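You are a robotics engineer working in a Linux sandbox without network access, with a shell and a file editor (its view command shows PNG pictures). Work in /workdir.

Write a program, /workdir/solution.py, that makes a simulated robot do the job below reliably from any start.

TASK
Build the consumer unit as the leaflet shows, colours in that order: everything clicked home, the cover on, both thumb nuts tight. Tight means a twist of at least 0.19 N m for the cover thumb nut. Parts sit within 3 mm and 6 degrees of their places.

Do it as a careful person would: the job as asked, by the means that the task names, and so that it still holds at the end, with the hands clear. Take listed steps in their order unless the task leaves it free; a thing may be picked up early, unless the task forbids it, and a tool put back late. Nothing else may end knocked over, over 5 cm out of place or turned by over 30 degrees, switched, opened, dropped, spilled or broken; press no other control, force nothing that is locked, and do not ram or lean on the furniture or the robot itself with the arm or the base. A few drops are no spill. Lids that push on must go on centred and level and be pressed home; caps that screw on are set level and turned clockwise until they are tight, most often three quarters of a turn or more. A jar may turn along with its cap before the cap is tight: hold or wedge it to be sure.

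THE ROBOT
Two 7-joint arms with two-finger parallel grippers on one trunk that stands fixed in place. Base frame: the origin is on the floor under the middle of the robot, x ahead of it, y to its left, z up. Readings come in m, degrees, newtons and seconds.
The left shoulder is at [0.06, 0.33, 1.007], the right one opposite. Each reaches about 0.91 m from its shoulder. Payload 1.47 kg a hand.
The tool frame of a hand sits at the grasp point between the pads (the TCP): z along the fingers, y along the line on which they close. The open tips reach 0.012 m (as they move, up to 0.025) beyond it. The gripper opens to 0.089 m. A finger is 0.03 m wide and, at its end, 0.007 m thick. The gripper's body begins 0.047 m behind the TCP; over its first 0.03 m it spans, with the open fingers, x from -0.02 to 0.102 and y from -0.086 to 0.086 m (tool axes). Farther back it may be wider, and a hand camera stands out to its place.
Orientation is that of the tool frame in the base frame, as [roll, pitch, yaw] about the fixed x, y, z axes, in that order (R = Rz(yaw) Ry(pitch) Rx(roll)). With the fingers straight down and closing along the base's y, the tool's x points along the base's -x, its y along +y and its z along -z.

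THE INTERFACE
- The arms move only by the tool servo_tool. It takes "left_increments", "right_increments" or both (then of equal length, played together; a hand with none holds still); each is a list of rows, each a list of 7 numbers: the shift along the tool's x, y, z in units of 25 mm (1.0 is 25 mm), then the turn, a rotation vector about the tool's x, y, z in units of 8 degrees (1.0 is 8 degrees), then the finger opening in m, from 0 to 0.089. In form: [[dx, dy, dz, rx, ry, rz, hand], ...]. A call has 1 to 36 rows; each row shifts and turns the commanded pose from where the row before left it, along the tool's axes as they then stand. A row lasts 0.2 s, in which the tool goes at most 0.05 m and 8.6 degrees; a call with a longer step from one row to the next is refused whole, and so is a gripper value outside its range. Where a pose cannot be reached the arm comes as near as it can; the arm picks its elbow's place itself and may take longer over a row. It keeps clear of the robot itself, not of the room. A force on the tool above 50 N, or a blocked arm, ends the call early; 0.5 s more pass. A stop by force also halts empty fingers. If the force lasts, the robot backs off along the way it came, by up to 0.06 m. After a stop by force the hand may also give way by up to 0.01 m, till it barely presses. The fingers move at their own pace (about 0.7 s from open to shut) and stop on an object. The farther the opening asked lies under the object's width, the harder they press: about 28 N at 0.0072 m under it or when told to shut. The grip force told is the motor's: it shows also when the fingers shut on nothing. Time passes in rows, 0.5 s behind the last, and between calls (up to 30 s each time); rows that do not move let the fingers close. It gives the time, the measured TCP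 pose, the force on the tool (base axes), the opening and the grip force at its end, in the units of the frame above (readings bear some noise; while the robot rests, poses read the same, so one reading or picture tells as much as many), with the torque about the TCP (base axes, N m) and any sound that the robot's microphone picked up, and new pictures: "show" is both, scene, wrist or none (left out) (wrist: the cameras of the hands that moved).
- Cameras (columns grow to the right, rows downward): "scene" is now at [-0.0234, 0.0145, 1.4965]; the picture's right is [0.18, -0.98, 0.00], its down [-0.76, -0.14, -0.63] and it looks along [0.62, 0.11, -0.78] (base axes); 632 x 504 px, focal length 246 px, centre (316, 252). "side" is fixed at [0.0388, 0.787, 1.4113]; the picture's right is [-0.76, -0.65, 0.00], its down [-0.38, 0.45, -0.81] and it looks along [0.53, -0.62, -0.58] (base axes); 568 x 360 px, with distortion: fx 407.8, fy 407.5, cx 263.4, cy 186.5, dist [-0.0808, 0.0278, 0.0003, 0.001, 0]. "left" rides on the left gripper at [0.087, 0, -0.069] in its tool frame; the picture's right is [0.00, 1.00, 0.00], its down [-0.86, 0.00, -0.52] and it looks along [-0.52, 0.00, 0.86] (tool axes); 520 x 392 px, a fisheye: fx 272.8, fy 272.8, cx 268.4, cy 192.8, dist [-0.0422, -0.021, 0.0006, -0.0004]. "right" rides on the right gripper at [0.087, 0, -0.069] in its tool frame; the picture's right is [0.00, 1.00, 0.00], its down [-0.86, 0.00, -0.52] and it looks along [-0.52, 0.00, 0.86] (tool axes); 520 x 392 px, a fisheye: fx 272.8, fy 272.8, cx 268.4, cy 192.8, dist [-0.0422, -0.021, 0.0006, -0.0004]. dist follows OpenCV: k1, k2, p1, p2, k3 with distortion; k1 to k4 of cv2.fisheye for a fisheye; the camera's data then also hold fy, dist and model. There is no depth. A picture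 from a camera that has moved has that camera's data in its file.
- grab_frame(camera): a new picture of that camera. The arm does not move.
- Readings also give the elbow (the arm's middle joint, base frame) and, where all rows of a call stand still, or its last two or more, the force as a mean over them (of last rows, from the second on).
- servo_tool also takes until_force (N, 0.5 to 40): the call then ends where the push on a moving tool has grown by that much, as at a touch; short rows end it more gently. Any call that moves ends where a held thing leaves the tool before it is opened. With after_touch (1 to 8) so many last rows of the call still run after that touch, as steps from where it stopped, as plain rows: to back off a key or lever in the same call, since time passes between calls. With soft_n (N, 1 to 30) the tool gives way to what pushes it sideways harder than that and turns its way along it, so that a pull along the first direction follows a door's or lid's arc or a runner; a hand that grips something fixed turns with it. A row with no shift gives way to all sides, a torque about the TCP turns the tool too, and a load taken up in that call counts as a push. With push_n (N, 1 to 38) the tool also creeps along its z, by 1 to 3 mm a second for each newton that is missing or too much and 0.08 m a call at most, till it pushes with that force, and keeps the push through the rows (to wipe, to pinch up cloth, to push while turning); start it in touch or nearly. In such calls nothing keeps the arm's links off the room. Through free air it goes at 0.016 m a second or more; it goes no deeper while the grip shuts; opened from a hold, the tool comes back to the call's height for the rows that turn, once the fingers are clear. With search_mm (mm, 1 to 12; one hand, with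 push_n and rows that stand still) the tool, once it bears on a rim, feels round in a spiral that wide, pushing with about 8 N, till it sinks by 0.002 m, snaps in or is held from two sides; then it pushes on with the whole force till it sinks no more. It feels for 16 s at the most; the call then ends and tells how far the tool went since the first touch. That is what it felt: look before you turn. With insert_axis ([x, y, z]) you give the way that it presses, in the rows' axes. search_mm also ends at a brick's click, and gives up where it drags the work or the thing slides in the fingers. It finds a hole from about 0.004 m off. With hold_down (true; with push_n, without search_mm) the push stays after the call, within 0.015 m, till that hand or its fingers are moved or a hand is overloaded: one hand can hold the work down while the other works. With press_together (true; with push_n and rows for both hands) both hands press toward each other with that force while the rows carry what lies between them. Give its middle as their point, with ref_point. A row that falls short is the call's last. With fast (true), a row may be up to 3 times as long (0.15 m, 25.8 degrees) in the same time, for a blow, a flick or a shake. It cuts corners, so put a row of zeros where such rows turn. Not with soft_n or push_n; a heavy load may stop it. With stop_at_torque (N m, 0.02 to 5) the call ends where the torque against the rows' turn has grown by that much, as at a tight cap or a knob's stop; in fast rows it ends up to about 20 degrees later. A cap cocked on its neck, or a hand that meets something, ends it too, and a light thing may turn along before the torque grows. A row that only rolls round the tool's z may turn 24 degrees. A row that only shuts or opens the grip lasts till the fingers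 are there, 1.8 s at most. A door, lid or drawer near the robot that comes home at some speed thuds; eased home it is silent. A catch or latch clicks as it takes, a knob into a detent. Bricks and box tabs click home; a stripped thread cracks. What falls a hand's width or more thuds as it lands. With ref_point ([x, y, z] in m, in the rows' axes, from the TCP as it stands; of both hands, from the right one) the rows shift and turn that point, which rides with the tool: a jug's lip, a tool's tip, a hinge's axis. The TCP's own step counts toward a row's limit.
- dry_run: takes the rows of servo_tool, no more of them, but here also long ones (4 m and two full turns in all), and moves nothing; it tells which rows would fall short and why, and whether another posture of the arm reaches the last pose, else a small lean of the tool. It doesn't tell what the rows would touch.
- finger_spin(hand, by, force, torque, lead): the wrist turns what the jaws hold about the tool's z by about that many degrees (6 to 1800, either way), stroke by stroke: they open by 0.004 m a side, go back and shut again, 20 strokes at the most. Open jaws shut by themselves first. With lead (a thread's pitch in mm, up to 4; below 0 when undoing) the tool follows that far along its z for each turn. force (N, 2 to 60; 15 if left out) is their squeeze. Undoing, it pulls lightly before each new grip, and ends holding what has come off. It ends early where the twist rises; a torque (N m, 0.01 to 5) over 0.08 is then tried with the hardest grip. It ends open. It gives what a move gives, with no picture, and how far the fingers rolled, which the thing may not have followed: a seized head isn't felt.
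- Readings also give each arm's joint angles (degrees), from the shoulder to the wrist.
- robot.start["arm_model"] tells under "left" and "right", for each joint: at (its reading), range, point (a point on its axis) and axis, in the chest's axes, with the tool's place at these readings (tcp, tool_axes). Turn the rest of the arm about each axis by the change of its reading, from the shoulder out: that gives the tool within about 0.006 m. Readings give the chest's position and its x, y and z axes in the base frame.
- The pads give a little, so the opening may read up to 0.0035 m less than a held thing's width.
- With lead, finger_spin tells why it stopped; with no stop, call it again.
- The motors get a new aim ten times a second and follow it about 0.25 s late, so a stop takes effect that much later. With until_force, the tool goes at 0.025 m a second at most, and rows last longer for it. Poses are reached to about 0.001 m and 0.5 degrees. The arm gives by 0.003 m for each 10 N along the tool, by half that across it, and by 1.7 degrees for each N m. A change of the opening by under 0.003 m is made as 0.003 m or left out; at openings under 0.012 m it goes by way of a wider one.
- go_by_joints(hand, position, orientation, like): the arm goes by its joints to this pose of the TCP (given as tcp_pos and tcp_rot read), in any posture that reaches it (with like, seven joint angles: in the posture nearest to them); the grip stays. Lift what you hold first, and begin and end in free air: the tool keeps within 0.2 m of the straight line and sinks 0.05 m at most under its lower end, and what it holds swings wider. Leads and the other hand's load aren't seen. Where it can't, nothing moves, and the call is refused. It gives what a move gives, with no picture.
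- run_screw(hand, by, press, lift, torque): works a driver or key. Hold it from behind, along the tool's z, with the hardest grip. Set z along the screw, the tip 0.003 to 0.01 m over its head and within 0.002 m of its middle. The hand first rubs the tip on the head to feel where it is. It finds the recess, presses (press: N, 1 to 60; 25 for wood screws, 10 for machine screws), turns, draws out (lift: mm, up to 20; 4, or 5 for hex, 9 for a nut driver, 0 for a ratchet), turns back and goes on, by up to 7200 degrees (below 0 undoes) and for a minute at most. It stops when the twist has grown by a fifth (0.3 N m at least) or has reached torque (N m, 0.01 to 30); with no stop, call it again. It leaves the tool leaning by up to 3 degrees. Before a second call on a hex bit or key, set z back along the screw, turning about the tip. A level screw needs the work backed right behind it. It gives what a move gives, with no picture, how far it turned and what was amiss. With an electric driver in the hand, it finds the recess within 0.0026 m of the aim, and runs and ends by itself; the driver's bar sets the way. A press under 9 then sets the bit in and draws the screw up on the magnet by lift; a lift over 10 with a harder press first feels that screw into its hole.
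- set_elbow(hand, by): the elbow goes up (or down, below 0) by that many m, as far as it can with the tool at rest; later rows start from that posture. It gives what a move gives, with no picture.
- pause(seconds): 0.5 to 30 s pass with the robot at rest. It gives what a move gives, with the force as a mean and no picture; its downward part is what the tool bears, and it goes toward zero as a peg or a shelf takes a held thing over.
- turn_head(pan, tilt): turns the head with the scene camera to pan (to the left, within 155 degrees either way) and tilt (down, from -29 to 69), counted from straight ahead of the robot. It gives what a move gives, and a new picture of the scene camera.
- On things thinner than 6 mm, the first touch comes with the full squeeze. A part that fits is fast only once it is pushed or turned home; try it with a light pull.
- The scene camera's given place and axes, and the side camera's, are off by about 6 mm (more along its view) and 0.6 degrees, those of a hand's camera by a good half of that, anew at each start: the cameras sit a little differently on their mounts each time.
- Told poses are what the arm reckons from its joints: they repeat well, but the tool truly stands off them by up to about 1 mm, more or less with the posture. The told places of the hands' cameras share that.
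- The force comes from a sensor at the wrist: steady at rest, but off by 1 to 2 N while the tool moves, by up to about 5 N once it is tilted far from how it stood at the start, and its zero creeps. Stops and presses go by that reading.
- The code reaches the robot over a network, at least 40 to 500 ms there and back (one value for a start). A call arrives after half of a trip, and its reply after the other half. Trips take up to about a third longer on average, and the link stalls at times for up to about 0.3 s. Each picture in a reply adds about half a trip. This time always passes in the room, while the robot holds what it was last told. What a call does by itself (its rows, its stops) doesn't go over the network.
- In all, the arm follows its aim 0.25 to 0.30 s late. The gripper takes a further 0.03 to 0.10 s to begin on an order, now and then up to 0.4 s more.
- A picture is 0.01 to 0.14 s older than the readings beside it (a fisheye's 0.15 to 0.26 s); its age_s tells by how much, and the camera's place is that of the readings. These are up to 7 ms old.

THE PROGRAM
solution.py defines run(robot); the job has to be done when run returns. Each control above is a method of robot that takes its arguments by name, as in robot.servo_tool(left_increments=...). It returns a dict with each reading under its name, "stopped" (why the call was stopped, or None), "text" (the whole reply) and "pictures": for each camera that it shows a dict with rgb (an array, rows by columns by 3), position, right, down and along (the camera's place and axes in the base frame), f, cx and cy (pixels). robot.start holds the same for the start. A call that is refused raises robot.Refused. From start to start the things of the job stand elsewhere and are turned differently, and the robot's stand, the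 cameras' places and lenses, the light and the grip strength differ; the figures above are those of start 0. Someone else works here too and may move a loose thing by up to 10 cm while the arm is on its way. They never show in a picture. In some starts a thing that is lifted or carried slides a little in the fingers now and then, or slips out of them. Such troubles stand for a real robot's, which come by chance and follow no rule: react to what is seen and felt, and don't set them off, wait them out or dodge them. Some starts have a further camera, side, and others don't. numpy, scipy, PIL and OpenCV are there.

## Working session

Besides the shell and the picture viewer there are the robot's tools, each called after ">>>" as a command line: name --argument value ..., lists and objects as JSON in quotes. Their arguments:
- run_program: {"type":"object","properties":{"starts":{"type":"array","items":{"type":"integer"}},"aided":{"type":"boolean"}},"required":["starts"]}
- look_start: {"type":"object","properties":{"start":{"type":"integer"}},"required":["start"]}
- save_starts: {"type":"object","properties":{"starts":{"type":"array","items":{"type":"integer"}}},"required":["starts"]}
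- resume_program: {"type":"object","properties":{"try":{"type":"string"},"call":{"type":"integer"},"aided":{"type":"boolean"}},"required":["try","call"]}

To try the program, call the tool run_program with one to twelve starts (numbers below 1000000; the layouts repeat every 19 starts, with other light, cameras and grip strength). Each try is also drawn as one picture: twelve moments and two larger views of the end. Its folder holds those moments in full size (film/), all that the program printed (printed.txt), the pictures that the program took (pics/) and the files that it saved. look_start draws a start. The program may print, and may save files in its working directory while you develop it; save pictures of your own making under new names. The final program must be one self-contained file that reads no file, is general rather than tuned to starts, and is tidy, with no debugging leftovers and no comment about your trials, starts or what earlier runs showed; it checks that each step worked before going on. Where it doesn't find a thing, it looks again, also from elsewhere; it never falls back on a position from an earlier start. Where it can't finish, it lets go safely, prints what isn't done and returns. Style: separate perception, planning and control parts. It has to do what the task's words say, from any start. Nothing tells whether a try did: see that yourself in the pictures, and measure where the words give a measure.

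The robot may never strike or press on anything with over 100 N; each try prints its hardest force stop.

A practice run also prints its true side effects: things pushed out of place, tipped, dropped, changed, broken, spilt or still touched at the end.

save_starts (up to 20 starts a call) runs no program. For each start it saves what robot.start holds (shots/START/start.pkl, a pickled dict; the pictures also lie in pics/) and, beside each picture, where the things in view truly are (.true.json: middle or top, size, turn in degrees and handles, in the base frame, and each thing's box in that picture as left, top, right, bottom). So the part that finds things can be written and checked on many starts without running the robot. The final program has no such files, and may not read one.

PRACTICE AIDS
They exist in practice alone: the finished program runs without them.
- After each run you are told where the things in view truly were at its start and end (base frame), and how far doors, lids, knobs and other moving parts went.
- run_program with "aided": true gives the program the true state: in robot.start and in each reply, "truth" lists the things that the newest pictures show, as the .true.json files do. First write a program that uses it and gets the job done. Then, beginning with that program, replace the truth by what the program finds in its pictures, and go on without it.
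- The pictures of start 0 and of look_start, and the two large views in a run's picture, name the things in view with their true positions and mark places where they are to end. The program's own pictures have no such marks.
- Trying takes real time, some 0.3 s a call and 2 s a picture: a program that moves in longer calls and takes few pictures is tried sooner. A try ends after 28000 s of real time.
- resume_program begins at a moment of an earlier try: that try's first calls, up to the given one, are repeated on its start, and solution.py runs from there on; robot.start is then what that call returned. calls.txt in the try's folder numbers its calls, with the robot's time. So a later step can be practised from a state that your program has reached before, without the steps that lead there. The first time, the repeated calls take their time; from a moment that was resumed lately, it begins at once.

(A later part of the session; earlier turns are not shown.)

```bash
cd /workdir && cat src/e_scene.py
```

```text
# ======================================================================================================
# Perception: what is believed of the whole table
# ======================================================================================================

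USUAL_TABLE_HEIGHT = 740.0
SEARCH_ORDER = (*reversed(MODULES), NEUTRAL_BAR, EARTH_BAR, NUT, GROMMET, BLANK)    # what hides others first


def showing(views, thing):
    """The views that show a good part of a large thing."""
    probes = carry(thing.pose, np.array([[x, y, 0] for x in (-60, 60) for y in (0, 60)]))
    return [view for view in views if view.shows(view.pixels(probes)).sum() >= 2]


class Scene:
    """The table, the base, the leaflet and the parts. A thing's pose is None while it is not known."""

    def __init__(self):
        self.level = USUAL_TABLE_HEIGHT
        self.table = None
        self.base, self.leaflet = Thing(BASE), Thing(LEAFLET)
        self.parts = [Thing(kind) for kind, _ in BUILD]
        self.lost = {}      # the things that have to be looked for, each with its last pose

    def known(self, *left_out):
        things = (self.base, self.leaflet, *self.parts)
        return [thing for thing in things if thing.pose is not None and thing not in left_out]

    def loose(self, kind=None):
        return [part for part in self.parts if not part.fitted and kind in (None, part.kind)]

    def find_base(self, views):
        """Finds the base roughly, with cameras whose mounts are not yet known."""
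        score, pose = Search(views, [], self.level).find_large(BASE)
        self.base.pose = pose if score > 0.15 else None
        return self.base.pose is not None

    def calibrate(self, views):
        """Finds the cameras' mounts, the table's height and the base's pose from many views of the base."""
        base, poses = self.base, []

        def adjust(camera, stages, height_spread):
            mount, start = camera.mount, base.pose

            def apply(values):
                camera.mount = mount @ nudge(values[:6])
                base.pose = shift(*values[6:9]) @ spun(start, values[9])

            own = showing([view for view in views if view.camera is camera], base)
            contours = fit(base, own, [], apply, [4, 4, 4, 0.5, 0.5, 0.5, 20, 20, height_spread, 5], stages)
            return support(contours, base.pose)[0]

        cameras = list({id(view.camera): view.camera for view in views}.values())
        for camera in cameras:
            adjust(camera, COARSE[:1] * 2 + COARSE * 2 + FINE, 10)
            poses.append(base.pose)
        seen_level = np.mean([pose[2, 3] for pose in poses])
        if abs(seen_level - self.level) > 5:
            self.level = seen_level
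        shares = []
        for index, camera in enumerate(cameras):
            base.pose = shift(z=self.level - poses[index][2, 3]) @ poses[index]
            shares.append(adjust(camera, COARSE[1:] + FINE * 2, 1e-4))
            poses[index] = base.pose
        base.pose = pose_from(np.mean(poses, 0)[:3, 3], np.mean(poses, 0)[:3, :3])
        return min(shares) > 0.55

    def find_missing(self, views, area=WORK_AREA):
        """Looks for every thing whose pose is not known."""
        search = Search(views, self.known(), self.level)
        for thing in (*(part for part in self.parts if part.kind is COVER), self.leaflet):
            if thing.pose is None:
                score, thing.pose = search.find_large(thing.kind, area)
                if score * fit_standing(thing, showing(views, thing), search.known, COARSE[:1] + COARSE + FINE)[0] > 0.15:
                    search.add(thing)
                else:
                    thing.pose = None
        for part in (part for kind in SEARCH_ORDER for part in self.parts if part.kind is kind):
            if part.pose is None:
                score, pose = search.find_small(part.kind, area)
                if score > 0.15:
                    part.pose = pose
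                    self.settle_way_round(part, views)
                    search.add(part)
        if self.table is None:
            self.table = search.table_outline()

    def find_fallen(self, part, views, area, last):
        """Looks for a part in any pose. Keeps what was believed of it if nothing is found."""
        score, pose = FallenSearch(part.kind, views, self.known(part), self.level).find(area, last)
        if score > 0.1:
            rests = np.array(part.kind.rests)
            part.pose = max(alike(part.kind, pose), key=lambda twin: (rests[:, 2, :3] @ twin[2, :3]).max())
            self.settle_way_round(part, views)
            sunk = shift(z=self.level + rests[part.rest, 2, 3] - part.pose[2, 3]) @ part.pose
            if Thing(part.kind, sunk).lies_flat(self.level) and apart(sunk, part.pose)[0] < 2.5:
                part.pose = sunk

    def settle_way_round(self, part, views):
        """Turns a module end for end if the label on its nose shows that it lies so."""
        if part.kind in MODULES:
            turned = Thing(part.kind, part.pose @ turn(Z, 180))
            as_is, as_turned = agreement(views, (part, turned), self.known(part))
            if as_turned > 2 * as_is + 0.05:
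                part.pose = turned.pose

    def lose(self, thing):
        self.lost[thing], thing.pose = thing.pose, None

    def check(self, view, thing):
        """Refits a thing that should be in a view, and notes whatever is no longer where it was."""
        self.settle_way_round(thing, [view])
        share, count = fit_standing(thing, [view], self.known(thing), COARSE[1:] + FINE)
        if share < 0.55 or count < 12:
            self.lose(thing)
        self.forget_gone([view])

    def forget_gone(self, views):
        for view in views:
            for thing in self.gone(view):
                self.lose(thing)

    def track_base(self, view):
        """Refits the base as the arm now reckons it; keeps the old pose if too little of it shows."""
        base, start = self.base, self.base.pose
        others = [thing for thing in self.known(base) if not thing.fitted]
        whole = Thing(Kind('unit', Shape([solid.moved(invert(start) @ thing.pose) for thing in self.known(*others)
                                          for solid in thing.kind.shape.solids])), start)
        share, count = fit_standing(whole, [view], others, FINE, spread=(0.5, 0.5, 0.05))
        if share > 0.6 and count > 60 and apart(start, whole.pose)[0] < 3:
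            for thing in self.known(*others):
                thing.pose = whole.pose @ invert(start) @ thing.pose

    def track_in_hand(self, thing, view, grasp):
        """The tool's pose in a held part's frame: as planned, or as a view shows it; None if the view shows neither."""
        tip, others = shift(z=finger_reach(grasp.width) - 5), self.known(thing)

        def apply(values):
            thing.pose = view.tool @ tip @ nudge(values) @ invert(grasp.tool @ tip)

        apply(np.zeros(6))
        planned = support([Contour(view, thing, others)], thing.pose)[0]
        twist = 0.5 if thing.kind.symmetry else 1e-3
        share, count = support(fit(thing, [view], others, apply, [3, 0.3, 3, 0.5, 3, twist], COARSE * 2 + FINE), thing.pose)
        if count >= 10 and share > max(planned + 0.1, 0.65):
            return invert(thing.pose) @ view.tool
        return grasp.tool if count < 10 or planned > 0.55 else None

    def gone(self, view):
        """The loose things that a view should show plainly, but does not."""
        missing = []
        for thing in (part for part in self.loose() if part.pose is not None):
            offset = view.eye - thing.centre
            if offset[2] > 0.55 * np.linalg.norm(offset) and view.shows(view.pixels(thing.centre)):
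                contour = Contour(view, thing, self.known(thing))
                pixels, normals, _ = contour.project(thing.pose)
                seen = contour.by_colour(pixels, normals, 5)[1][contour.contrasting] > 0.2
                if len(seen) > 25 and seen.mean() < 0.3:
                    missing.append(thing)
        return missing
```

```bash
cd /workdir && tail -15 src/c_vision.py; sed -n 1,50p src/d_search.py
```

```text
        count += differ.sum()
    return total / count


def fit_standing(thing, views, others, stages, spread=(10, 10, 10)):
    """Fits a thing's place and turn at its present height; returns its support."""
    start, middle = thing.pose, thing.centre
    spins_freely = not thing.kind.symmetry and thing.rest == 0

    def apply(values):
        thing.pose = shift(*middle) @ shift(*values[:2]) @ turn(Z, values[2]) @ shift(*-middle) @ start

    contours = fit(thing, views, others, apply, [*spread[:2], 1e-3 if spins_freely else spread[2]], stages)
    return support(contours, thing.pose)


# ======================================================================================================
# Perception: finding things
# ======================================================================================================

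WORK_AREA = np.array([[330.0, -680.0], [1010.0, 720.0]])
SIX_WAYS_UP = np.array([turn(X, 0), turn(X, 180), *(turn(axis, 90) for axis in (X, -X, Y, -Y))])


@lru_cache(maxsize=None)
def template(kind, rest):
    """What a kind looks like from above: layers of (height, colour, points), and points round its foot."""
    shape = Shape([solid.moved(kind.rests[rest]) for solid in (kind.distant or kind.shape).solids])
    spacing, gap = max(1.5, shape.radius / 40), max(4.0, shape.radius / 12)
    low, high = shape.corners.min(0) - 2 * gap, shape.corners.max(0) + 2 * gap
    xs, ys = (np.arange(low[i], high[i], spacing) for i in (0, 1))
    spots, sky = grid(xs, ys), 1e5 * Z
    rays = unit(np.c_[spots, np.zeros(len(spots))] - sky)
    depth, colour, _ = shape.cast(sky, rays)
    covered = np.isfinite(depth)
    height = (sky + rays * np.where(covered, depth, 0)[:, None])[:, 2]
    band = np.round(height / max(5, shape.radius / 10))
    layers = []
    for key in np.unique(np.c_[band, colour][covered], axis=0):
        members = covered & (band == key[0]) & (colour == key[1])
        if members.sum() > 5 and height[members].mean() < 100:
            layers.append((height[members].mean(), int(key[1]), spots[members]))
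    outside = cv2.distanceTransform((~covered).reshape(len(xs), -1).astype(np.uint8), cv2.DIST_L2, 3) * spacing
    return layers, spots[(outside.ravel() > gap) & (outside.ravel() < 2 * gap)]


def best_views(views, point, count):
    """The views that show a point most plainly."""
    def merit(view):
        offset = view.eye - point
        around = point + np.array([[0, 0, 0], [25, 0, 0], [-25, 0, 0], [0, 25, 0], [0, -25, 0]])
        return view.shows(view.pixels(around)).mean() * offset[2] / np.linalg.norm(offset) ** 2.5
    return [view for view in sorted(views, key=merit, reverse=True)[:count] if merit(view) > 0]


class Search:
    """Looks in some views for things that those known so far do not explain."""

    def __init__(self, views, known, level):
        self.views, self.known, self.level = views, [], level
        self.depth, self.explained = {}, {}
        for view in views:
            self.depth[view] = np.full(view.clear[::2, ::2].shape, 1e4, np.float32)
            self.explained[view] = likeness(colour_features(view.rgb), TABLE).astype(np.float32)
        for thing in known:
```

```bash
cd /workdir && cat src/f_planning.py src/g_grasps.py
```

```text
# ======================================================================================================
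# Planning: what the arms reach and what is in their way
# ======================================================================================================

SHOULDERS = {'left': np.array([60.0, 330.0, 1007.0]), 'right': np.array([60.0, -330.0, 1007.0])}
PARKING = {side: shift(350, 1.1 * shoulder[1], 1070) @ turn(X, 180) for side, shoulder in SHOULDERS.items()}
JOINT_SIGNS = {'left': np.array([-1, 1, -1, 1, -1, 1, -1]), 'right': np.ones(7)}
JOINT_AXES = np.array([Z, Y, Z, Y, Z, Y, Z])
JOINT_STEPS = np.array([[0, 0, 0], [0, 0, 0], [0, 0, 0], [52.5, 0, 293], [-77.5, 0, 342.5], [0, 0, 0], [-76, 0, 0]])
JOINT_RANGES = np.array([[-170, 170], [-110, 112], [-170, 170], [0, 176], [-170, 170], [-90, 172], [-168, 168]])
UPPER_ARM, FOREARM, WRIST_OFFSET = np.linalg.norm(JOINT_STEPS[[3, 4, 6]], axis=1)
UPPER_ARM_KINK, FOREARM_KINK = np.arctan2(JOINT_STEPS[3:5, 0], JOINT_STEPS[3:5, 2])
FLANGE_BEHIND, LONGEST_SPAN, ARM_RADIUS = 246.8, UPPER_ARM + FOREARM - 6, 50.0
WIDEST_OPENING, HOVER, CLEARANCE = 89.0, 70.0, 16.0
GRIPPER_BODY = (box((-22, 37), 50, (-77, -47), BLACK), box(38, 50, (-150, -77), BLACK),
                box((38, 66), 12, (-125, -82), BLACK), box((66, 103), 18, (-100, -58), BLACK))


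def link_poses(side, joints):
    """For each row of joint angles: the poses of an arm's seven links and of its tool."""
    poses = [shift(*SHOULDERS[side])]
    for step, axis, angles in zip(JOINT_STEPS, JOINT_AXES, (joints * JOINT_SIGNS[side]).T):
        joint = np.tile(shift(*step), (len(joints), 1, 1))
        joint[:, :3, :3] = Rotation.from_rotvec(np.outer(angles, axis), degrees=True).as_matrix()
        poses.append(poses[-1] @ joint)
    return np.stack([*poses[1:], poses[-1] @ shift(z=FLANGE_BEHIND) @ turn(Z, 180)], 1)


def solve_joints(side, tool, joints):
    """The joint angles nearest to some given ones that put the tool at a pose; None if there are none."""
    for _ in range(30):
        links = link_poses(side, joints[None])[0]
        error = np.append((tool - links[7])[:3, 3], 3 * rotation_vector(tool @ invert(links[7])))
        if np.linalg.norm(error) < 0.5:
            return joints
        axes = (links[:7, :3, :3] @ JOINT_AXES[..., None])[..., 0] * JOINT_SIGNS[side][:, None]
        slopes = np.c_[np.radians(np.cross(axes, (links[7] - links[:7])[:, :3, 3])), 3 * axes].T
        change = slopes.T @ np.linalg.solve(slopes @ slopes.T + 0.05 * np.eye(6), error)
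        joints = np.clip(joints + change * min(1, 10 / np.abs(change).max()), *JOINT_RANGES.T)
    return None


def square_to(axes, vectors):
    """What is left of some vectors square to some axes."""
    return vectors - dot(vectors, axes)[..., None] * axes


class Posture:
    """Roughly how an arm stands, elbow up, with its tool at some poses."""

    def __init__(self, side, tools):
        self.side, self.tools, self.fingers = side, tools, tools[..., :3, 2]
        self.flange = tools[..., :3, 3] - FLANGE_BEHIND * self.fingers
        plain = self.outward = unit(square_to(self.fingers, (self.flange - SHOULDERS[side]) * [1, 1, 0]))
        for _ in range(2):
            bend = square_to(self.fingers, self.forearm())
            self.outward = unit(np.sign(dot(bend, plain))[..., None] * bend + 0.2 * plain)
        self.sideways = np.cross(self.outward, self.fingers)
        self.roll = np.degrees(np.arctan2(dot(tools[..., :3, 0], self.sideways), dot(tools[..., :3, 0], self.outward)))

    @property
    def span(self):
        """From the shoulder to the wrist."""
        return self.flange - WRIST_OFFSET * self.outward - SHOULDERS[self.side]

    def pitch(self, link, other):
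        """The angle from the vertical to the span, and the angle between the span and one of the two long links."""
        length = np.linalg.norm(self.span, axis=-1)
        corner = np.arccos(np.clip((link ** 2 + length ** 2 - other ** 2) / (2 * link * length), -1, 1))
        return np.arccos(self.span[..., 2] / length), corner

    def forearm(self):
        angle = sum(self.pitch(FOREARM, UPPER_ARM))[..., None] - FOREARM_KINK
        return np.sin(angle) * unit(self.span * [1, 1, 0]) + np.cos(angle) * Z

    def joints(self):
        """The joint angles for a single pose; None if it is out of reach."""
        forearm, level = self.forearm(), unit(np.cross(Z, self.span))
        shoulder = np.subtract(*self.pitch(UPPER_ARM, FOREARM)) - UPPER_ARM_KINK
        rough = np.degrees([np.arctan2(self.span[1], self.span[0]), shoulder, 0,
                            sum(self.pitch(FOREARM, UPPER_ARM)) - FOREARM_KINK - shoulder,
                            np.arctan2(np.cross(level, self.sideways) @ forearm, level @ self.sideways),
                            np.arctan2(np.cross(forearm, self.fingers) @ self.sideways, forearm @ self.fingers),
                            -np.radians(self.roll)])
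        return solve_joints(self.side, self.tools, rough * JOINT_SIGNS[self.side])

    def cost(self):
        """How awkward each pose is; infinite if it, or a hover above it, is out of reach."""
        span, parked = self.span, PARKING[self.side][:2, 3] * [1, -1]
        stretch = np.maximum(np.linalg.norm(span, axis=-1), np.linalg.norm(span + HOVER * Z, axis=-1))
        room = np.minimum(*(np.linalg.norm(p[..., :2] - parked, axis=-1) for p in (self.flange, self.tools[..., :3, 3])))
        cost = (np.maximum(stretch - LONGEST_SPAN + 39, 0) / 30) ** 2 + (np.maximum(np.abs(self.roll) - 100, 0) / 40) ** 2
        possible = (stretch < LONGEST_SPAN) & (stretch > 330) & (span[..., 0] > 150) & (np.abs(self.roll) < 155) & (room > 240)
        return np.where(possible, cost, np.inf)

    def wrist_points(self):
        """Points in the wrist, also for the tool drawn back to a hover."""
        wrist = self.span + SHOULDERS[self.side]
        return np.stack([wrist, self.flange, self.flange + 80 * self.fingers,
                         wrist - HOVER * self.fingers, self.flange - HOVER * self.fingers], -2)


def within_reach(side, tool, margin=0.0):
    """A tool pose, drawn towards the shoulder as far as need be."""
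    for _ in range(200):
        span = Posture(side, tool).span
        if np.linalg.norm(span) < LONGEST_SPAN - margin:
            break
        tool = shift(*-2 * unit(span * [1, 1, 0])) @ tool
    return tool


def skin(solids, spacing, facing=lambda normal: True):
    """Points spread over those faces of some solids whose normals are wanted."""
    points = []
    for solid in solids:
        lower, upper, half = solid.lower, solid.upper, len(solid.lower) // 2
        quads = [*zip(lower, np.roll(lower, -1, 0), np.roll(upper, -1, 0), upper), lower[::half // 2], upper[::half // 2]]
        for (a, b, c, d), normal in zip(quads, solid.normals):
            if facing(normal):
                u, v = grid(*(np.linspace(0, 1, 2 + int(np.linalg.norm(e - a) / spacing)) for e in (b, d))).T[..., None]
                points.append((1 - v) * (a + u * (b - a)) + v * (d + u * (c - d)))
    return np.unique(np.vstack(points).round(3), axis=0)


@lru_cache(maxsize=None)
def hand_points(opening):
    """Points on the fingers, and points on the rest of the gripper, in the tool frame."""
    def leading(normal):
        return abs(normal[1]) < 0.9 and normal[2] > -0.5
    solids = finger_shape(opening).solids
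    return skin(solids[0:2] + solids[4:6], 3.5, leading), skin([*solids[2:4], *solids[6:8], *GRIPPER_BODY], 9, leading)


def hand_cost(relief, tools, openings):
    """How nearly the gripper at each pose meets something; infinite if it does."""
    fingers = np.vstack([hand_points(opening)[0] for opening in openings])
    cost = np.where(relief.headroom(carry(tools, hand_points(max(openings))[1]), 6) > 4, 0, np.inf)
    for margin, above, penalty in ((1.0, 1.0, np.inf), (1.0, 2.3, 2.0), (2.5, 1.5, 0.6), (4.5, 1.5, 0.3)):
        open_ones = np.flatnonzero(np.isfinite(cost))
        cost[open_ones[relief.headroom(carry(tools[open_ones], fingers), margin) < above]] += penalty
    return cost


def can_descend(side, tool):
    """Whether an arm can come down to a pose from a hover above it."""
    joints = Posture(side, within_reach(side, raised(tool, HOVER))).joints()
    return joints is not None and solve_joints(side, tool, joints) is not None


class Airspace:
    """Finds ways through the air for an arm whose tool carries some points: its own and those of its load."""

    def __init__(self, side, relief, floor, load):
        self.side, self.relief, self.floor, self.load = side, relief, floor, load

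    def lack(self, tools):
        """How much higher the tool would have to be to clear everything at all of some poses."""
        points = carry(tools, self.load)
        return CLEARANCE - min(self.relief.headroom(points, 12).min(), points[..., 2].min() - self.floor)

    def above(self, tool):
        """The lowest pose in free air above a pose."""
        return within_reach(self.side, raised(tool, np.clip(self.lack(tool), 0, 200)))

    def climb(self, tool, height):
        """Poses that lead from a pose up to a height."""
        rise = max(height - tool[2, 3], 0)
        return [within_reach(self.side, raised(tool, z)) for z in np.linspace(0, rise, 1 + int(np.ceil(rise / 35)))]

    def way_down(self, start, tool):
        return self.climb(tool, start[2, 3])[::-1]

    def flight(self, joints, start, end):
        """Poses that lead up, the joint angles to swing across to, and poses that lead down from there."""
        height = min(start[2, 3], end[2, 3])
        while height < self.floor + 450:
            up, down = self.climb(start, height), self.climb(end, height)[::-1]
            first, last = solve_joints(self.side, up[-1], joints), Posture(self.side, down[0]).joints()
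            if last is None:
                break
            links = link_poses(self.side, np.linspace(joints if first is None else first, last, 50))
            arm = np.hstack([links[:, 3:7, :3, 3], carry(links[:, 7], np.outer([-170, -250], Z))])
            lack = max(self.lack(links[:, 7]), ARM_RADIUS - self.relief.headroom(arm, ARM_RADIUS).min())
            if lack < 4:
                return up[1:], last, down
            height += min(max(lack, 8), 60)
        return None


# ======================================================================================================
# Planning: grasps, and the steps that bring a part to its place
# ======================================================================================================

PAD_HALF_WIDTH, PAD_LENGTH = 15.0, 30.0
APPROACH_ANGLES = [quarter + angle for quarter in range(0, 360, 90) for angle in (0, 10, 20, 30, 45, 60, 70, 80)]
STEP_COST, STEEPEST_LEAN, STEEPEST_FINAL_LEAN, NUT_STROKE = 3.0, 61.0, 31.0, 90.0


@dataclass(eq=False)
class Grasp:
    """One grasp or, with arrays for its fields, many."""
    tool: np.ndarray    # the tool's pose in the part's frame
    width: float
    final: bool
    cost: float

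    def __getitem__(self, index):
        return Grasp(self.tool[index], self.width[index], self.final[index], self.cost[index])


@dataclass(eq=False)
class Step:
    """One hand takes a part, which it regards as lying at one pose, and puts it at another."""
    side: str
    part: Thing
    grasp: Grasp
    source: np.ndarray
    target: np.ndarray
    final: bool
    cost: float     # of this step and those that are to follow


def opening_for(width):
    return min(width + 11, WIDEST_OPENING)


def lean_of(tools):
    return np.degrees(np.arccos(np.clip(-tools[..., 2, 2], -1, 1)))


def covering_grasps(kind):
    """The ways in which the pads can cover enough of a kind's holds, the best first."""
    batches = []
    for hold, angle in itertools.product(kind.holds, APPROACH_ANGLES):
        low, high, across = np.array(hold.low, float), np.array(hold.high, float), np.eye(3)[hold.axis]
        middle, width = (low + high) / 2, float(across @ (high - low))
        along = turn(across, angle)[:3, :3] @ np.roll(across, 1)
        aside = np.cross(across, along)
        face = grid(*([0] if i == hold.axis else np.arange(low[i] + 0.5, high[i]) - middle[i] for i in range(3)))
        deep, wide = face @ along, face @ aside
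        spots = grid(np.linspace(deep.max(), deep.min(), 13), np.linspace(-1, 1, 15) * (wide.max() + 9))
        depth, offset = spots.T[..., None]
        covered = (np.abs(wide - offset) < PAD_HALF_WIDTH - 1.5) & (deep < depth - 1) & (deep > depth - PAD_LENGTH)
        area = np.maximum(covered.sum(1), 1)
        cost = hold.cost + 80 / area + 0.04 * np.linalg.norm(covered @ face, axis=1) / area + 0.01 * np.abs(spots[:, 1])
        for sign in (1, -1):
            tools = np.tile(pose_from([0, 0, 0], np.c_[sign * aside, sign * across, along]), (len(spots), 1, 1))
            tools[:, :3, 3] = middle + offset * aside + (depth - finger_reach(width)) * along
            batches.append([field[area > 20] for field in (tools, np.full(len(spots), width),
                                                           np.full(len(spots), hold.final), cost)])
    grasps = Grasp(*map(np.concatenate, zip(*batches)))
    return grasps[np.argsort(grasps.cost)]


def handling_costs(kind, grasps, pose, level):
    """For each grasp of a lone part at a pose: the cost of taking it by that grasp, and of setting it down."""
    tools, own = pose @ grasps.tool, Relief([Thing(kind, pose)])
    tips = tools[:, 2, 3] + tools[:, 2, 2] * finger_reach(grasps.width) - PAD_HALF_WIDTH * np.abs(tools[:, 2, 0])
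    gap = tips - (grasps.width / 2 + 12) * np.abs(tools[:, 2, 1]) - level
    clear = (lean_of(tools) < STEEPEST_LEAN) & (np.abs(tools[:, 2, 1]) < 0.35) & (gap > -3.5)
    for width in np.unique(grasps.width[clear]):
        some = np.flatnonzero(clear & (grasps.width == width))
        clear[some] = own.headroom(carry(tools[some], hand_points(width + 5)[0]), 1.0) > 0.8
        some = some[clear[some]]
        body = carry(tools[some], hand_points(opening_for(width))[1])
        clear[some] = (own.headroom(body, 2.5) > 3) & (body[..., 2].min(1) > level + 10)
    cost = np.where(clear, 0.5 * (lean_of(tools) / 30) ** 2, np.inf)
    return np.where(gap > 1.2, cost, np.inf), cost + 0.25 * np.maximum(1.2 - gap, 0)


@lru_cache(maxsize=None)
def grasps_of(kind):
    """A kind's grasps, and their handling costs in each rest. Of grasps that are much alike only the best is kept."""
    grasps = covering_grasps(kind)
    costs = np.array([handling_costs(kind, grasps, shift(600, 0, 100) @ rest, 100) for rest in kind.rests])
    suits = np.isfinite(costs).reshape(-1, len(grasps.cost)).T
    patches = grasps.tool[:, :3, 3] // np.where(grasps.final[:, None], [4, 4, 1.5], 10)
    traits = np.c_[suits, patches, grasps.width, grasps.tool[:, :3, :3].reshape(-1, 9).round(2) + 0.0]
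    kept = np.unique(traits, axis=0, return_index=True)[1]
    kept = kept[suits[kept, ::2].any(1)]
    return grasps[kept], costs[..., kept]


def cheapest_chain(take, put, nodes, ends):
    """The cheapest steps from node 0 to one of the end nodes, as (row taken at, column, row put at), and their cost.

    take and put hold the costs of each grasp (column) at each pose (row); poses that look alike share a node.
    """
    remaining = np.full(nodes.max() + 1, np.inf, np.float32)
    remaining[ends] = 0
    onward = (put + remaining[nodes, None]).min(0)
    for _ in range(4):
        np.minimum.at(remaining, nodes, (take + onward).min(1) + STEP_COST)
        onward = (put + remaining[nodes, None]).min(0)
    chain, node = [], 0
    while 0 < remaining[node] < np.inf:
        rows = np.flatnonzero(nodes == node)
        row, column = divmod((take[rows] + onward).argmin(), len(onward))
        target = (put[:, column] + remaining[nodes]).argmin()
        chain.append((rows[row], column, target))
        node = nodes[target]
    return chain, remaining[0]


class Planner:
    """Plans for one part: straight to its place, or by way of free spots where it is turned or changes hands.

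    Its tables, take and put, have a row for each pose of the part and a column for each hand and grasp.
    """

    def __init__(self, scene, part, banned=(), ignored=()):
        self.scene, self.part, self.kind, self.banned = scene, part, part.kind, banned
        self.relief = Relief(scene.known(part, *ignored), scene.table)
        self.grasps, self.resting = grasps_of(self.kind)
        self.poses = alike(self.kind, part.pose)
        taking = handling_costs(self.kind, self.grasps, part.pose, scene.level)[0]
        self.take = self.table(self.poses, taking + self.grasps.cost)
        self.put, self.nodes = self.take + np.inf, np.zeros(len(self.poses), int)

    def reaching(self, poses, usable):
        """The table of the costs of the arms' postures, for the usable grasps."""
        table = np.full((len(poses), len(SHOULDERS), len(usable)), np.inf, np.float32)
        tools = poses[:, None] @ self.grasps.tool[usable]
        for index, side in enumerate(SHOULDERS):
            posture = Posture(side, tools)
            wrist = posture.wrist_points()
            room = np.minimum(self.relief.headroom(wrist, ARM_RADIUS + 10), wrist[..., 2].min(-1) - self.scene.level - 10)
            table[:, index, usable] = np.where(room > ARM_RADIUS, posture.cost(), np.inf)
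        return table.reshape(len(poses), -1)

    def crowding(self, pose, row):
        """The cost of what stands near the gripper, for each column that is still possible in a row."""
        tools, possible = pose @ self.grasps.tool, np.isfinite(row).reshape(2, -1).any(0)
        cost = np.zeros(len(tools), np.float32)
        for width in np.unique(self.grasps.width[possible]):
            some = np.flatnonzero(possible & (self.grasps.width == width))
            cost[some] = hand_cost(self.relief, tools[some], (width, opening_for(width)))
        for tool in self.banned:
            cost[np.linalg.norm((tools - tool)[:, :3] * [40, 40, 40, 1], axis=(1, 2)) < 12] = np.inf
        return np.tile(cost, 2)

    def table(self, poses, costs):
        table = self.reaching(poses, np.isfinite(costs)) + np.tile(costs, 2).astype(np.float32)
        return table + np.array([self.crowding(pose, row) for pose, row in zip(poses, table)])

    def goal_table(self, goals):
        lean = lean_of(goals[0] @ self.grasps.tool)
        final = self.grasps.final & (lean < STEEPEST_FINAL_LEAN)
        table = self.table(goals, np.where(final, self.resting[0, 0] + lean / 7, np.inf))
        swing = round(NUT_STROKE / 2 / YAWS[1]) if self.kind is NUT else 0
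        return np.max([np.roll(table, step, 0) for step in range(-swing, swing + 1)], 0)

    def free_spots(self, rest):
        """Poses in one rest on free parts of the table, with a cost for how cramped each is."""
        scene, step = self.scene, 5
        xs, ys = np.arange(WORK_AREA[0, 0], 800, step), np.arange(*WORK_AREA[:, 1], step)
        spots = grid(xs, ys)
        on_table = np.zeros((len(xs), len(ys)), np.uint8)
        cv2.fillConvexPoly(on_table, ((scene.table - WORK_AREA[0]) / step)[:, ::-1].astype(np.int32), 1)
        free = on_table * (self.relief.heights(spots, 4.5) == 0).reshape(on_table.shape)
        room = cv2.distanceTransform(np.pad(free, ((1, 0), (1, 1))), cv2.DIST_L2, 5)[1:, 1:-1] * step
        blocks = (spots // 90) @ [1, 100]
        roomiest = [np.where(blocks == block, room.ravel(), 0).argmax() for block in np.unique(blocks)]
        places = np.array([shift(*spots[index], scene.level) for index in roomiest])
        poses = (places[:, None] @ alike(GROMMET, np.eye(4)) @ self.kind.rests[rest]).reshape(-1, 4, 4)
        outline = carry(poses, self.kind.shape.edge_samples(10)[0])[..., :2]
        gaps = sample(room, ((outline - WORK_AREA[0]) / step)[..., ::-1]).min(1)
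        return poses[gaps > 18], 25 / gaps[gaps > 18]

    def add_free_spots(self, goal):
        """Adds rows for free spots on the table, as yet without the cost of what stands near them."""
        for rest in {0, self.part.rest}:
            (spots, cramp), (taking, putting) = self.free_spots(rest), self.resting[rest]
            reaching = self.reaching(spots, np.isfinite(putting))
            detour = sum(np.linalg.norm((spots - end)[:, :2, 3], axis=1) for end in (self.part.pose, goal))
            looks = spots[..., 0 if self.kind.symmetry else 2:].round(2) + 0.0
            self.add_rows(spots, reaching + np.tile(taking + self.grasps.cost, 2),
                          reaching + np.tile(putting, 2) + (cramp + detour / 500)[:, None],
                          np.unique(looks, axis=0, return_inverse=True)[1].ravel())

    def add_rows(self, poses, take, put, nodes):
        self.poses, self.nodes = np.vstack([self.poses, poses]), np.append(self.nodes, self.nodes.max() + 1 + nodes)
        self.take, self.put = np.vstack([self.take, take], dtype='f'), np.vstack([self.put, put], dtype='f')

    def step(self, source, column, target, cost):
        side, grasp = divmod(column, len(self.grasps.cost))
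        return Step(list(SHOULDERS)[side], self.part, self.grasps[grasp], self.poses[source], self.poses[target],
                    False, cost)

    def workable_chain(self, ends, exact):
        """The cheapest chain of steps that stands a closer look; exact holds the rows that have had one."""
        while True:
            chain, cost = cheapest_chain(self.take, self.put, self.nodes, ends)
            doubtful = {row for link in chain for row in link[::2]} - exact
            for row in doubtful:
                crowding = self.crowding(self.poses[row], self.put[row])
                self.take[row], self.put[row] = self.take[row] + crowding, self.put[row] + crowding
            exact |= doubtful
            steps, workable = [self.step(*link, cost) for link in chain], not doubtful
            for (source, column, target), step in zip(chain, steps) if workable else ():
                for table, row in ((self.take, source), (self.put, target)):
                    if not can_descend(step.side, self.poses[row] @ step.grasp.tool):
                        table[row, column], workable = np.inf, False
            if workable:
                return steps

    def next_step(self, goal, aside=False):
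        """The first step towards a goal pose, or just out of the way; None if there is no way."""
        if not np.isfinite(self.take).any():
            return None
        if not aside:
            goals = alike(self.kind, goal)
            put = self.goal_table(goals)
            self.add_rows(goals, put + np.inf, put, np.zeros(len(goals), int))
        exact = set(range(len(self.poses)))
        steps = [] if aside else self.workable_chain([1], exact)
        if not steps or steps[0].cost > 2 * STEP_COST + 1:
            self.add_free_spots(goal)
            far = np.linalg.norm((self.poses - goal)[:, :2, 3], axis=1) > 180
            steps = self.workable_chain(self.nodes[far] if aside else [1], exact)
        if steps:
            steps[0].final = not aside and len(steps) == 1
            return steps[0]
        return None


def choose_step(scene, kind, goal, banned):
    """The best step for the loose parts of a kind.

    A part that has fallen awry is first set flat on the table. If no part can be got at, a neighbour is cleared away.
    """
    def cheapest(steps):
        return min(filter(None, steps), key=lambda step: step.cost, default=None)

    found = [part for part in scene.loose() if part.pose is not None]
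    parts = [part for part in found if part.kind is kind]
    step = cheapest(Planner(scene, part, banned).next_step(scene.base.pose, aside=True)
                    for part in found if not part.lies_flat(scene.level))
    step = step or cheapest(Planner(scene, part, banned).next_step(goal) for part in parts)
    for part in parts if step is None else ():
        others = [other for other in found if other is not part]
        others.sort(key=lambda other: np.linalg.norm(other.centre - part.centre) - other.kind.shape.radius)
        for ignored in (*([other] for other in others[:4]), others[:2], others[:3], others[:5]):
            if Planner(scene, part, banned, ignored).next_step(goal):
                step = cheapest(Planner(scene, other, banned).next_step(part.pose, aside=True) for other in ignored)
                if step:
                    return step
    return step
```

```bash
cd /workdir && cat src/h_control.py
```

```text
# ======================================================================================================
# Control: one hand
# ======================================================================================================

ROWS_PER_CALL, ROW_UNITS, SQUEEZE = 36, np.repeat([25.0, 8.0], 3), 9.0


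class Trouble(Exception):
    """A step did not go as planned."""


def subdivide(poses, stride, twist):
    """The same path in steps no longer than a stride and a twist. A repeated pose stays as a pause."""
    path = [poses[0]]
    for start, end in zip(poses, poses[1:]):
        between, (distance, angle) = invert(start) @ end, apart(start, end)
        count = max(1, int(np.ceil(max(distance / stride, angle / twist) - 1e-6)))
        motion = np.append(between[:3, 3], rotation_vector(between))
        path += [start @ nudge(motion * (index + 1) / count) for index in range(count)]
    return path


class Hand:
    """An arm with its gripper and camera. Its aim is the commanded pose, its pose the measured one."""

    def __init__(self, robot, side, readings):
        self.robot, self.side, self.camera = robot, side, None
        self.latched = False    # whether the last thing heard was a part clicking home
        self.note(readings)
        self.aim, self.opening = self.pose, self.gap

    def note(self, reply):
        position, angles, gap, self.force, self.torque, self.joints = (
            np.array(reply[f'{self.side}_{name}'])
            for name in ('tcp_pos', 'tcp_rot', 'finger_gap', 'ft_force', 'torque', 'joint angles'))
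        self.pose = pose_from(position * 1000, Rotation.from_euler('xyz', angles, degrees=True).as_matrix())
        self.gap, lines = float(gap) * 1000, reply['text'].splitlines()
        self.stopped = reply['stopped'] or next((line for line in lines if 'out of reach' in line), None)
        for sound in re.findall('snap|click|pop', ' '.join(line for line in lines if line.startswith('heard'))):
            self.latched = sound != 'pop'
        return reply

    def height_over(self, pose):
        return self.pose[2, 3] - pose[2, 3]

    def increments(self, path):
        """The rows for a path. The arm takes shifts in tenths of a millimetre, so each makes up for the last."""
        rows, pose = [], path[0]
        for end in path[1:]:
            step = invert(pose) @ end
            motion = np.append(step[:3, 3].round(1), rotation_vector(step).round(2))
            rows.append([*(motion / ROW_UNITS).tolist(), float(np.clip(self.opening, 0, WIDEST_OPENING)) / 1000])
            pose = pose @ nudge(motion)
        return {f'{self.side}_increments': rows}

    def follow(self, poses, stride=36.0, twist=7.5, **options):
        """Goes through some poses; returns whether it came to the end."""
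        path = subdivide([self.aim, *poses], stride, twist)
        for first in range(0, len(path) - 1, ROWS_PER_CALL):
            piece = path[first:first + ROWS_PER_CALL + 1]
            self.note(self.robot.servo_tool(**self.increments(piece), **options))
            self.aim = self.pose if self.stopped else piece[-1]
            if self.stopped:
                return False
        return True

    def move(self, poses, stride=36.0, tolerance=2.0):
        """Goes through some poses in free air, and corrects what it misses the last one by."""
        for tries_left in (2, 1, 0) if len(poses) else ():
            if not self.follow(poses, stride):
                raise Trouble(self.stopped)
            miss = max(apart(self.pose, self.aim) * np.array([1, 2]))
            if miss < (tolerance if tries_left else 3):
                return
            if not tries_left:
                raise Trouble('the hand does not get to its aim')
            poses, self.aim = [self.aim] * 2, self.pose

    def swing(self, tool, joints, splits=2):
        """Goes by its joints to a pose in a given posture. A way that is refused is gone in pieces, or by rows."""
        angles = Rotation.from_matrix(tool[:3, :3]).as_euler('xyz', degrees=True)
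        try:
            self.note(self.robot.go_by_joints(hand=self.side, position=(tool[:3, 3] / 1000).tolist(),
                                              orientation=angles.tolist(), like=joints.tolist()))
        except self.robot.Refused:
            way = np.linspace(self.joints, joints, 5)
            tools = link_poses(self.side, way)[:, 7]
            if splits:
                self.swing(tools[2], way[2], splits - 1)
                return self.swing(tool, joints, splits - 1)
            self.follow([*tools[1:-1], tool])
        self.aim = self.pose if self.stopped else tool
        if self.stopped:
            raise Trouble(self.stopped)

    def feel(self, poses, force, stride=5.0):
        """Goes through some poses till it meets a force; returns whether it did."""
        if not self.follow(poses, stride, until_force=force) and not re.search('was asked|its limit', self.stopped):
            raise Trouble(self.stopped)
        return bool(self.stopped)

    def set_fingers(self, opening):
        self.opening = opening
        self.follow([self.aim])

    def holds(self, width):
        return self.opening < width and abs(self.gap - width) < 2.5

    def snap(self):
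        """A picture of the hand's camera, with the fingers' gap."""
        reply = self.note(self.robot.servo_tool(**self.increments([self.aim] * 3), show='wrist'))
        return reply['pictures'][self.side], self.gap

    def look(self):
        return View(self.camera, *self.snap())


# ======================================================================================================
# Control: taking parts, setting them down and fitting them
# ======================================================================================================

SEARCH_OFFSETS = [np.array([np.cos(angle), np.sin(angle), 0]) * radius
                  for radius, count in ((0, 1), (1.7, 6), (3.2, 8)) for angle in np.arange(count) * 2 * np.pi / count]
FIRM_PUSH = 39.0
TIGHT_TORQUE, THREAD_PITCH, MOST_STROKES = 0.27, 0.8, 40


def pick_up(hand, way_down, width):
    """Lowers the open fingers round a part and squeezes it."""
    if hand.feel(way_down, 5) and hand.height_over(way_down[-1]) > 1.5:
        raise Trouble('the fingers met something on their way down')
    hand.set_fingers(width - SQUEEZE)
    if not hand.holds(width):
        raise Trouble('the fingers did not close on the part')


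def set_down(hand, way_down):
    """Lowers a held part till it touches the table, which it should a little under the end of a way."""
    if not hand.feel(way_down, 5):
        hand.feel([raised(way_down[-1], -16)], 3, stride=1.5)
    elif hand.height_over(way_down[-1]) > 4:
        raise Trouble('something lies where the part was to be set down')


def press(hand, force, depth):
    """Pushes straight down till it meets a force or has gone some way, and eases off."""
    if not hand.feel([raised(hand.aim, -depth)], force, stride=1.0):
        hand.follow([hand.pose])


def click_home(hand, seat, fitting):
    """Pushes a held part down into its seat. Returns whether it clicked; if not, it is in the seat's mouth."""
    hand.latched = False
    for offset in SEARCH_OFFSETS:
        above = shift(*offset) @ raised(seat, fitting.entry)
        hand.move([above] * 2, stride=5, tolerance=0.9)
        press(hand, fitting.push, fitting.entry + 10)
        if hand.height_over(seat) < fitting.mouth:
            press(hand, FIRM_PUSH, 30)
            return hand.latched
        hand.follow([raised(hand.aim, -hand.height_over(above))], stride=5)
    raise Trouble('the part does not go into its seat')


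def press_home(hand, tool):
    """Presses on a part with the shut fingers; tool is their pose when it is home."""
    above = raised(tool, 12)
    hand.move([raised(hand.aim, max(-hand.height_over(above), 0))])
    hand.set_fingers(0)
    for _ in range(2):
        hand.move([above], stride=5)
        press(hand, 10, 20)
        press(hand, FIRM_PUSH, 30)
        if hand.latched:
            return
    raise Trouble('the part does not click home')


def lower_over(hand, seat, fitting):
    """Lowers a held part over what it has to slip over, feeling round if it comes to rest too high."""
    for offset in SEARCH_OFFSETS:
        above = shift(*0.6 * offset) @ raised(seat, fitting.entry)
        hand.move([above] * 2, stride=5, tolerance=0.7)
        hand.feel([raised(above, -fitting.entry - 4)], fitting.push, stride=1.5)
        if hand.height_over(seat) < fitting.mouth:
            return
        hand.follow([raised(hand.aim, -hand.height_over(above))], stride=5)
    raise Trouble('the part does not go down to its place')


class Screwing:
    """Turns a held nut down its stud in strokes. The tool may lean, so it swings round the stud, not round itself."""

    def __init__(self, hand, seat, stud, width):
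        self.hand, self.seat, self.stud, self.width = hand, seat, stud, width
        self.angle, self.height = 0.0, hand.height_over(seat)

    def pose(self, angle, height):
        return shift(*self.stud, height) @ turn(Z, angle) @ shift(*-self.stud) @ self.seat

    def turn_to(self, angle, sink=0.0, **options):
        """Swings to an angle; returns whether it came there."""
        count = max(1, int(np.ceil(abs(angle - self.angle) / 7)))
        steps = np.linspace((self.angle, self.height), (angle, max(self.height - sink, 0.3)), count + 1)[1:]
        arrived = self.hand.follow([self.pose(*step) for step in steps], **options)
        self.angle, self.height = rotation_vector(self.hand.aim @ invert(self.seat))[2], steps[-1, 1]
        if not arrived and 'torque grew' not in self.hand.stopped:
            raise Trouble(self.hand.stopped)
        return arrived

    def twist(self):
        """The torque about the stud that holds the nut back."""
        lever = (self.hand.pose[:3, 3] - np.append(self.stud, 0)) / 1000
        return self.hand.torque[2] + np.cross(lever, self.hand.force)[2]

    def tighten(self, idle, readings):
        """Goes on in small steps to the end of the stroke; returns whether the nut got tight."""
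        while self.angle > -NUT_STROKE / 2 + 1:
            self.turn_to(self.angle - 4)
            readings.append(self.twist() - idle)
            if np.mean(readings[-2:]) > TIGHT_TORQUE or np.sum(np.array(readings) > 0.8 * TIGHT_TORQUE) > 5:
                return True
        return False

    def run(self):
        hand, half, readings = self.hand, NUT_STROKE / 2, [0.0]
        self.turn_to(half)
        idle = self.twist()
        lower_over(hand, self.pose(half, 0), NUT.fitting)
        self.height = hand.height_over(self.seat) - 1
        for _ in range(MOST_STROKES):
            if not self.turn_to(-half, THREAD_PITCH * NUT_STROKE / 360, stop_at_torque=0.08):
                if self.tighten(idle, readings):
                    return
            hand.set_fingers(opening_for(self.width))
            self.turn_to(half)
            idle = self.twist()
            hand.set_fingers(self.width - SQUEEZE)
            if not hand.holds(self.width):
                raise Trouble('the nut has left its stud')
        raise Trouble('the nut does not get tight')
```

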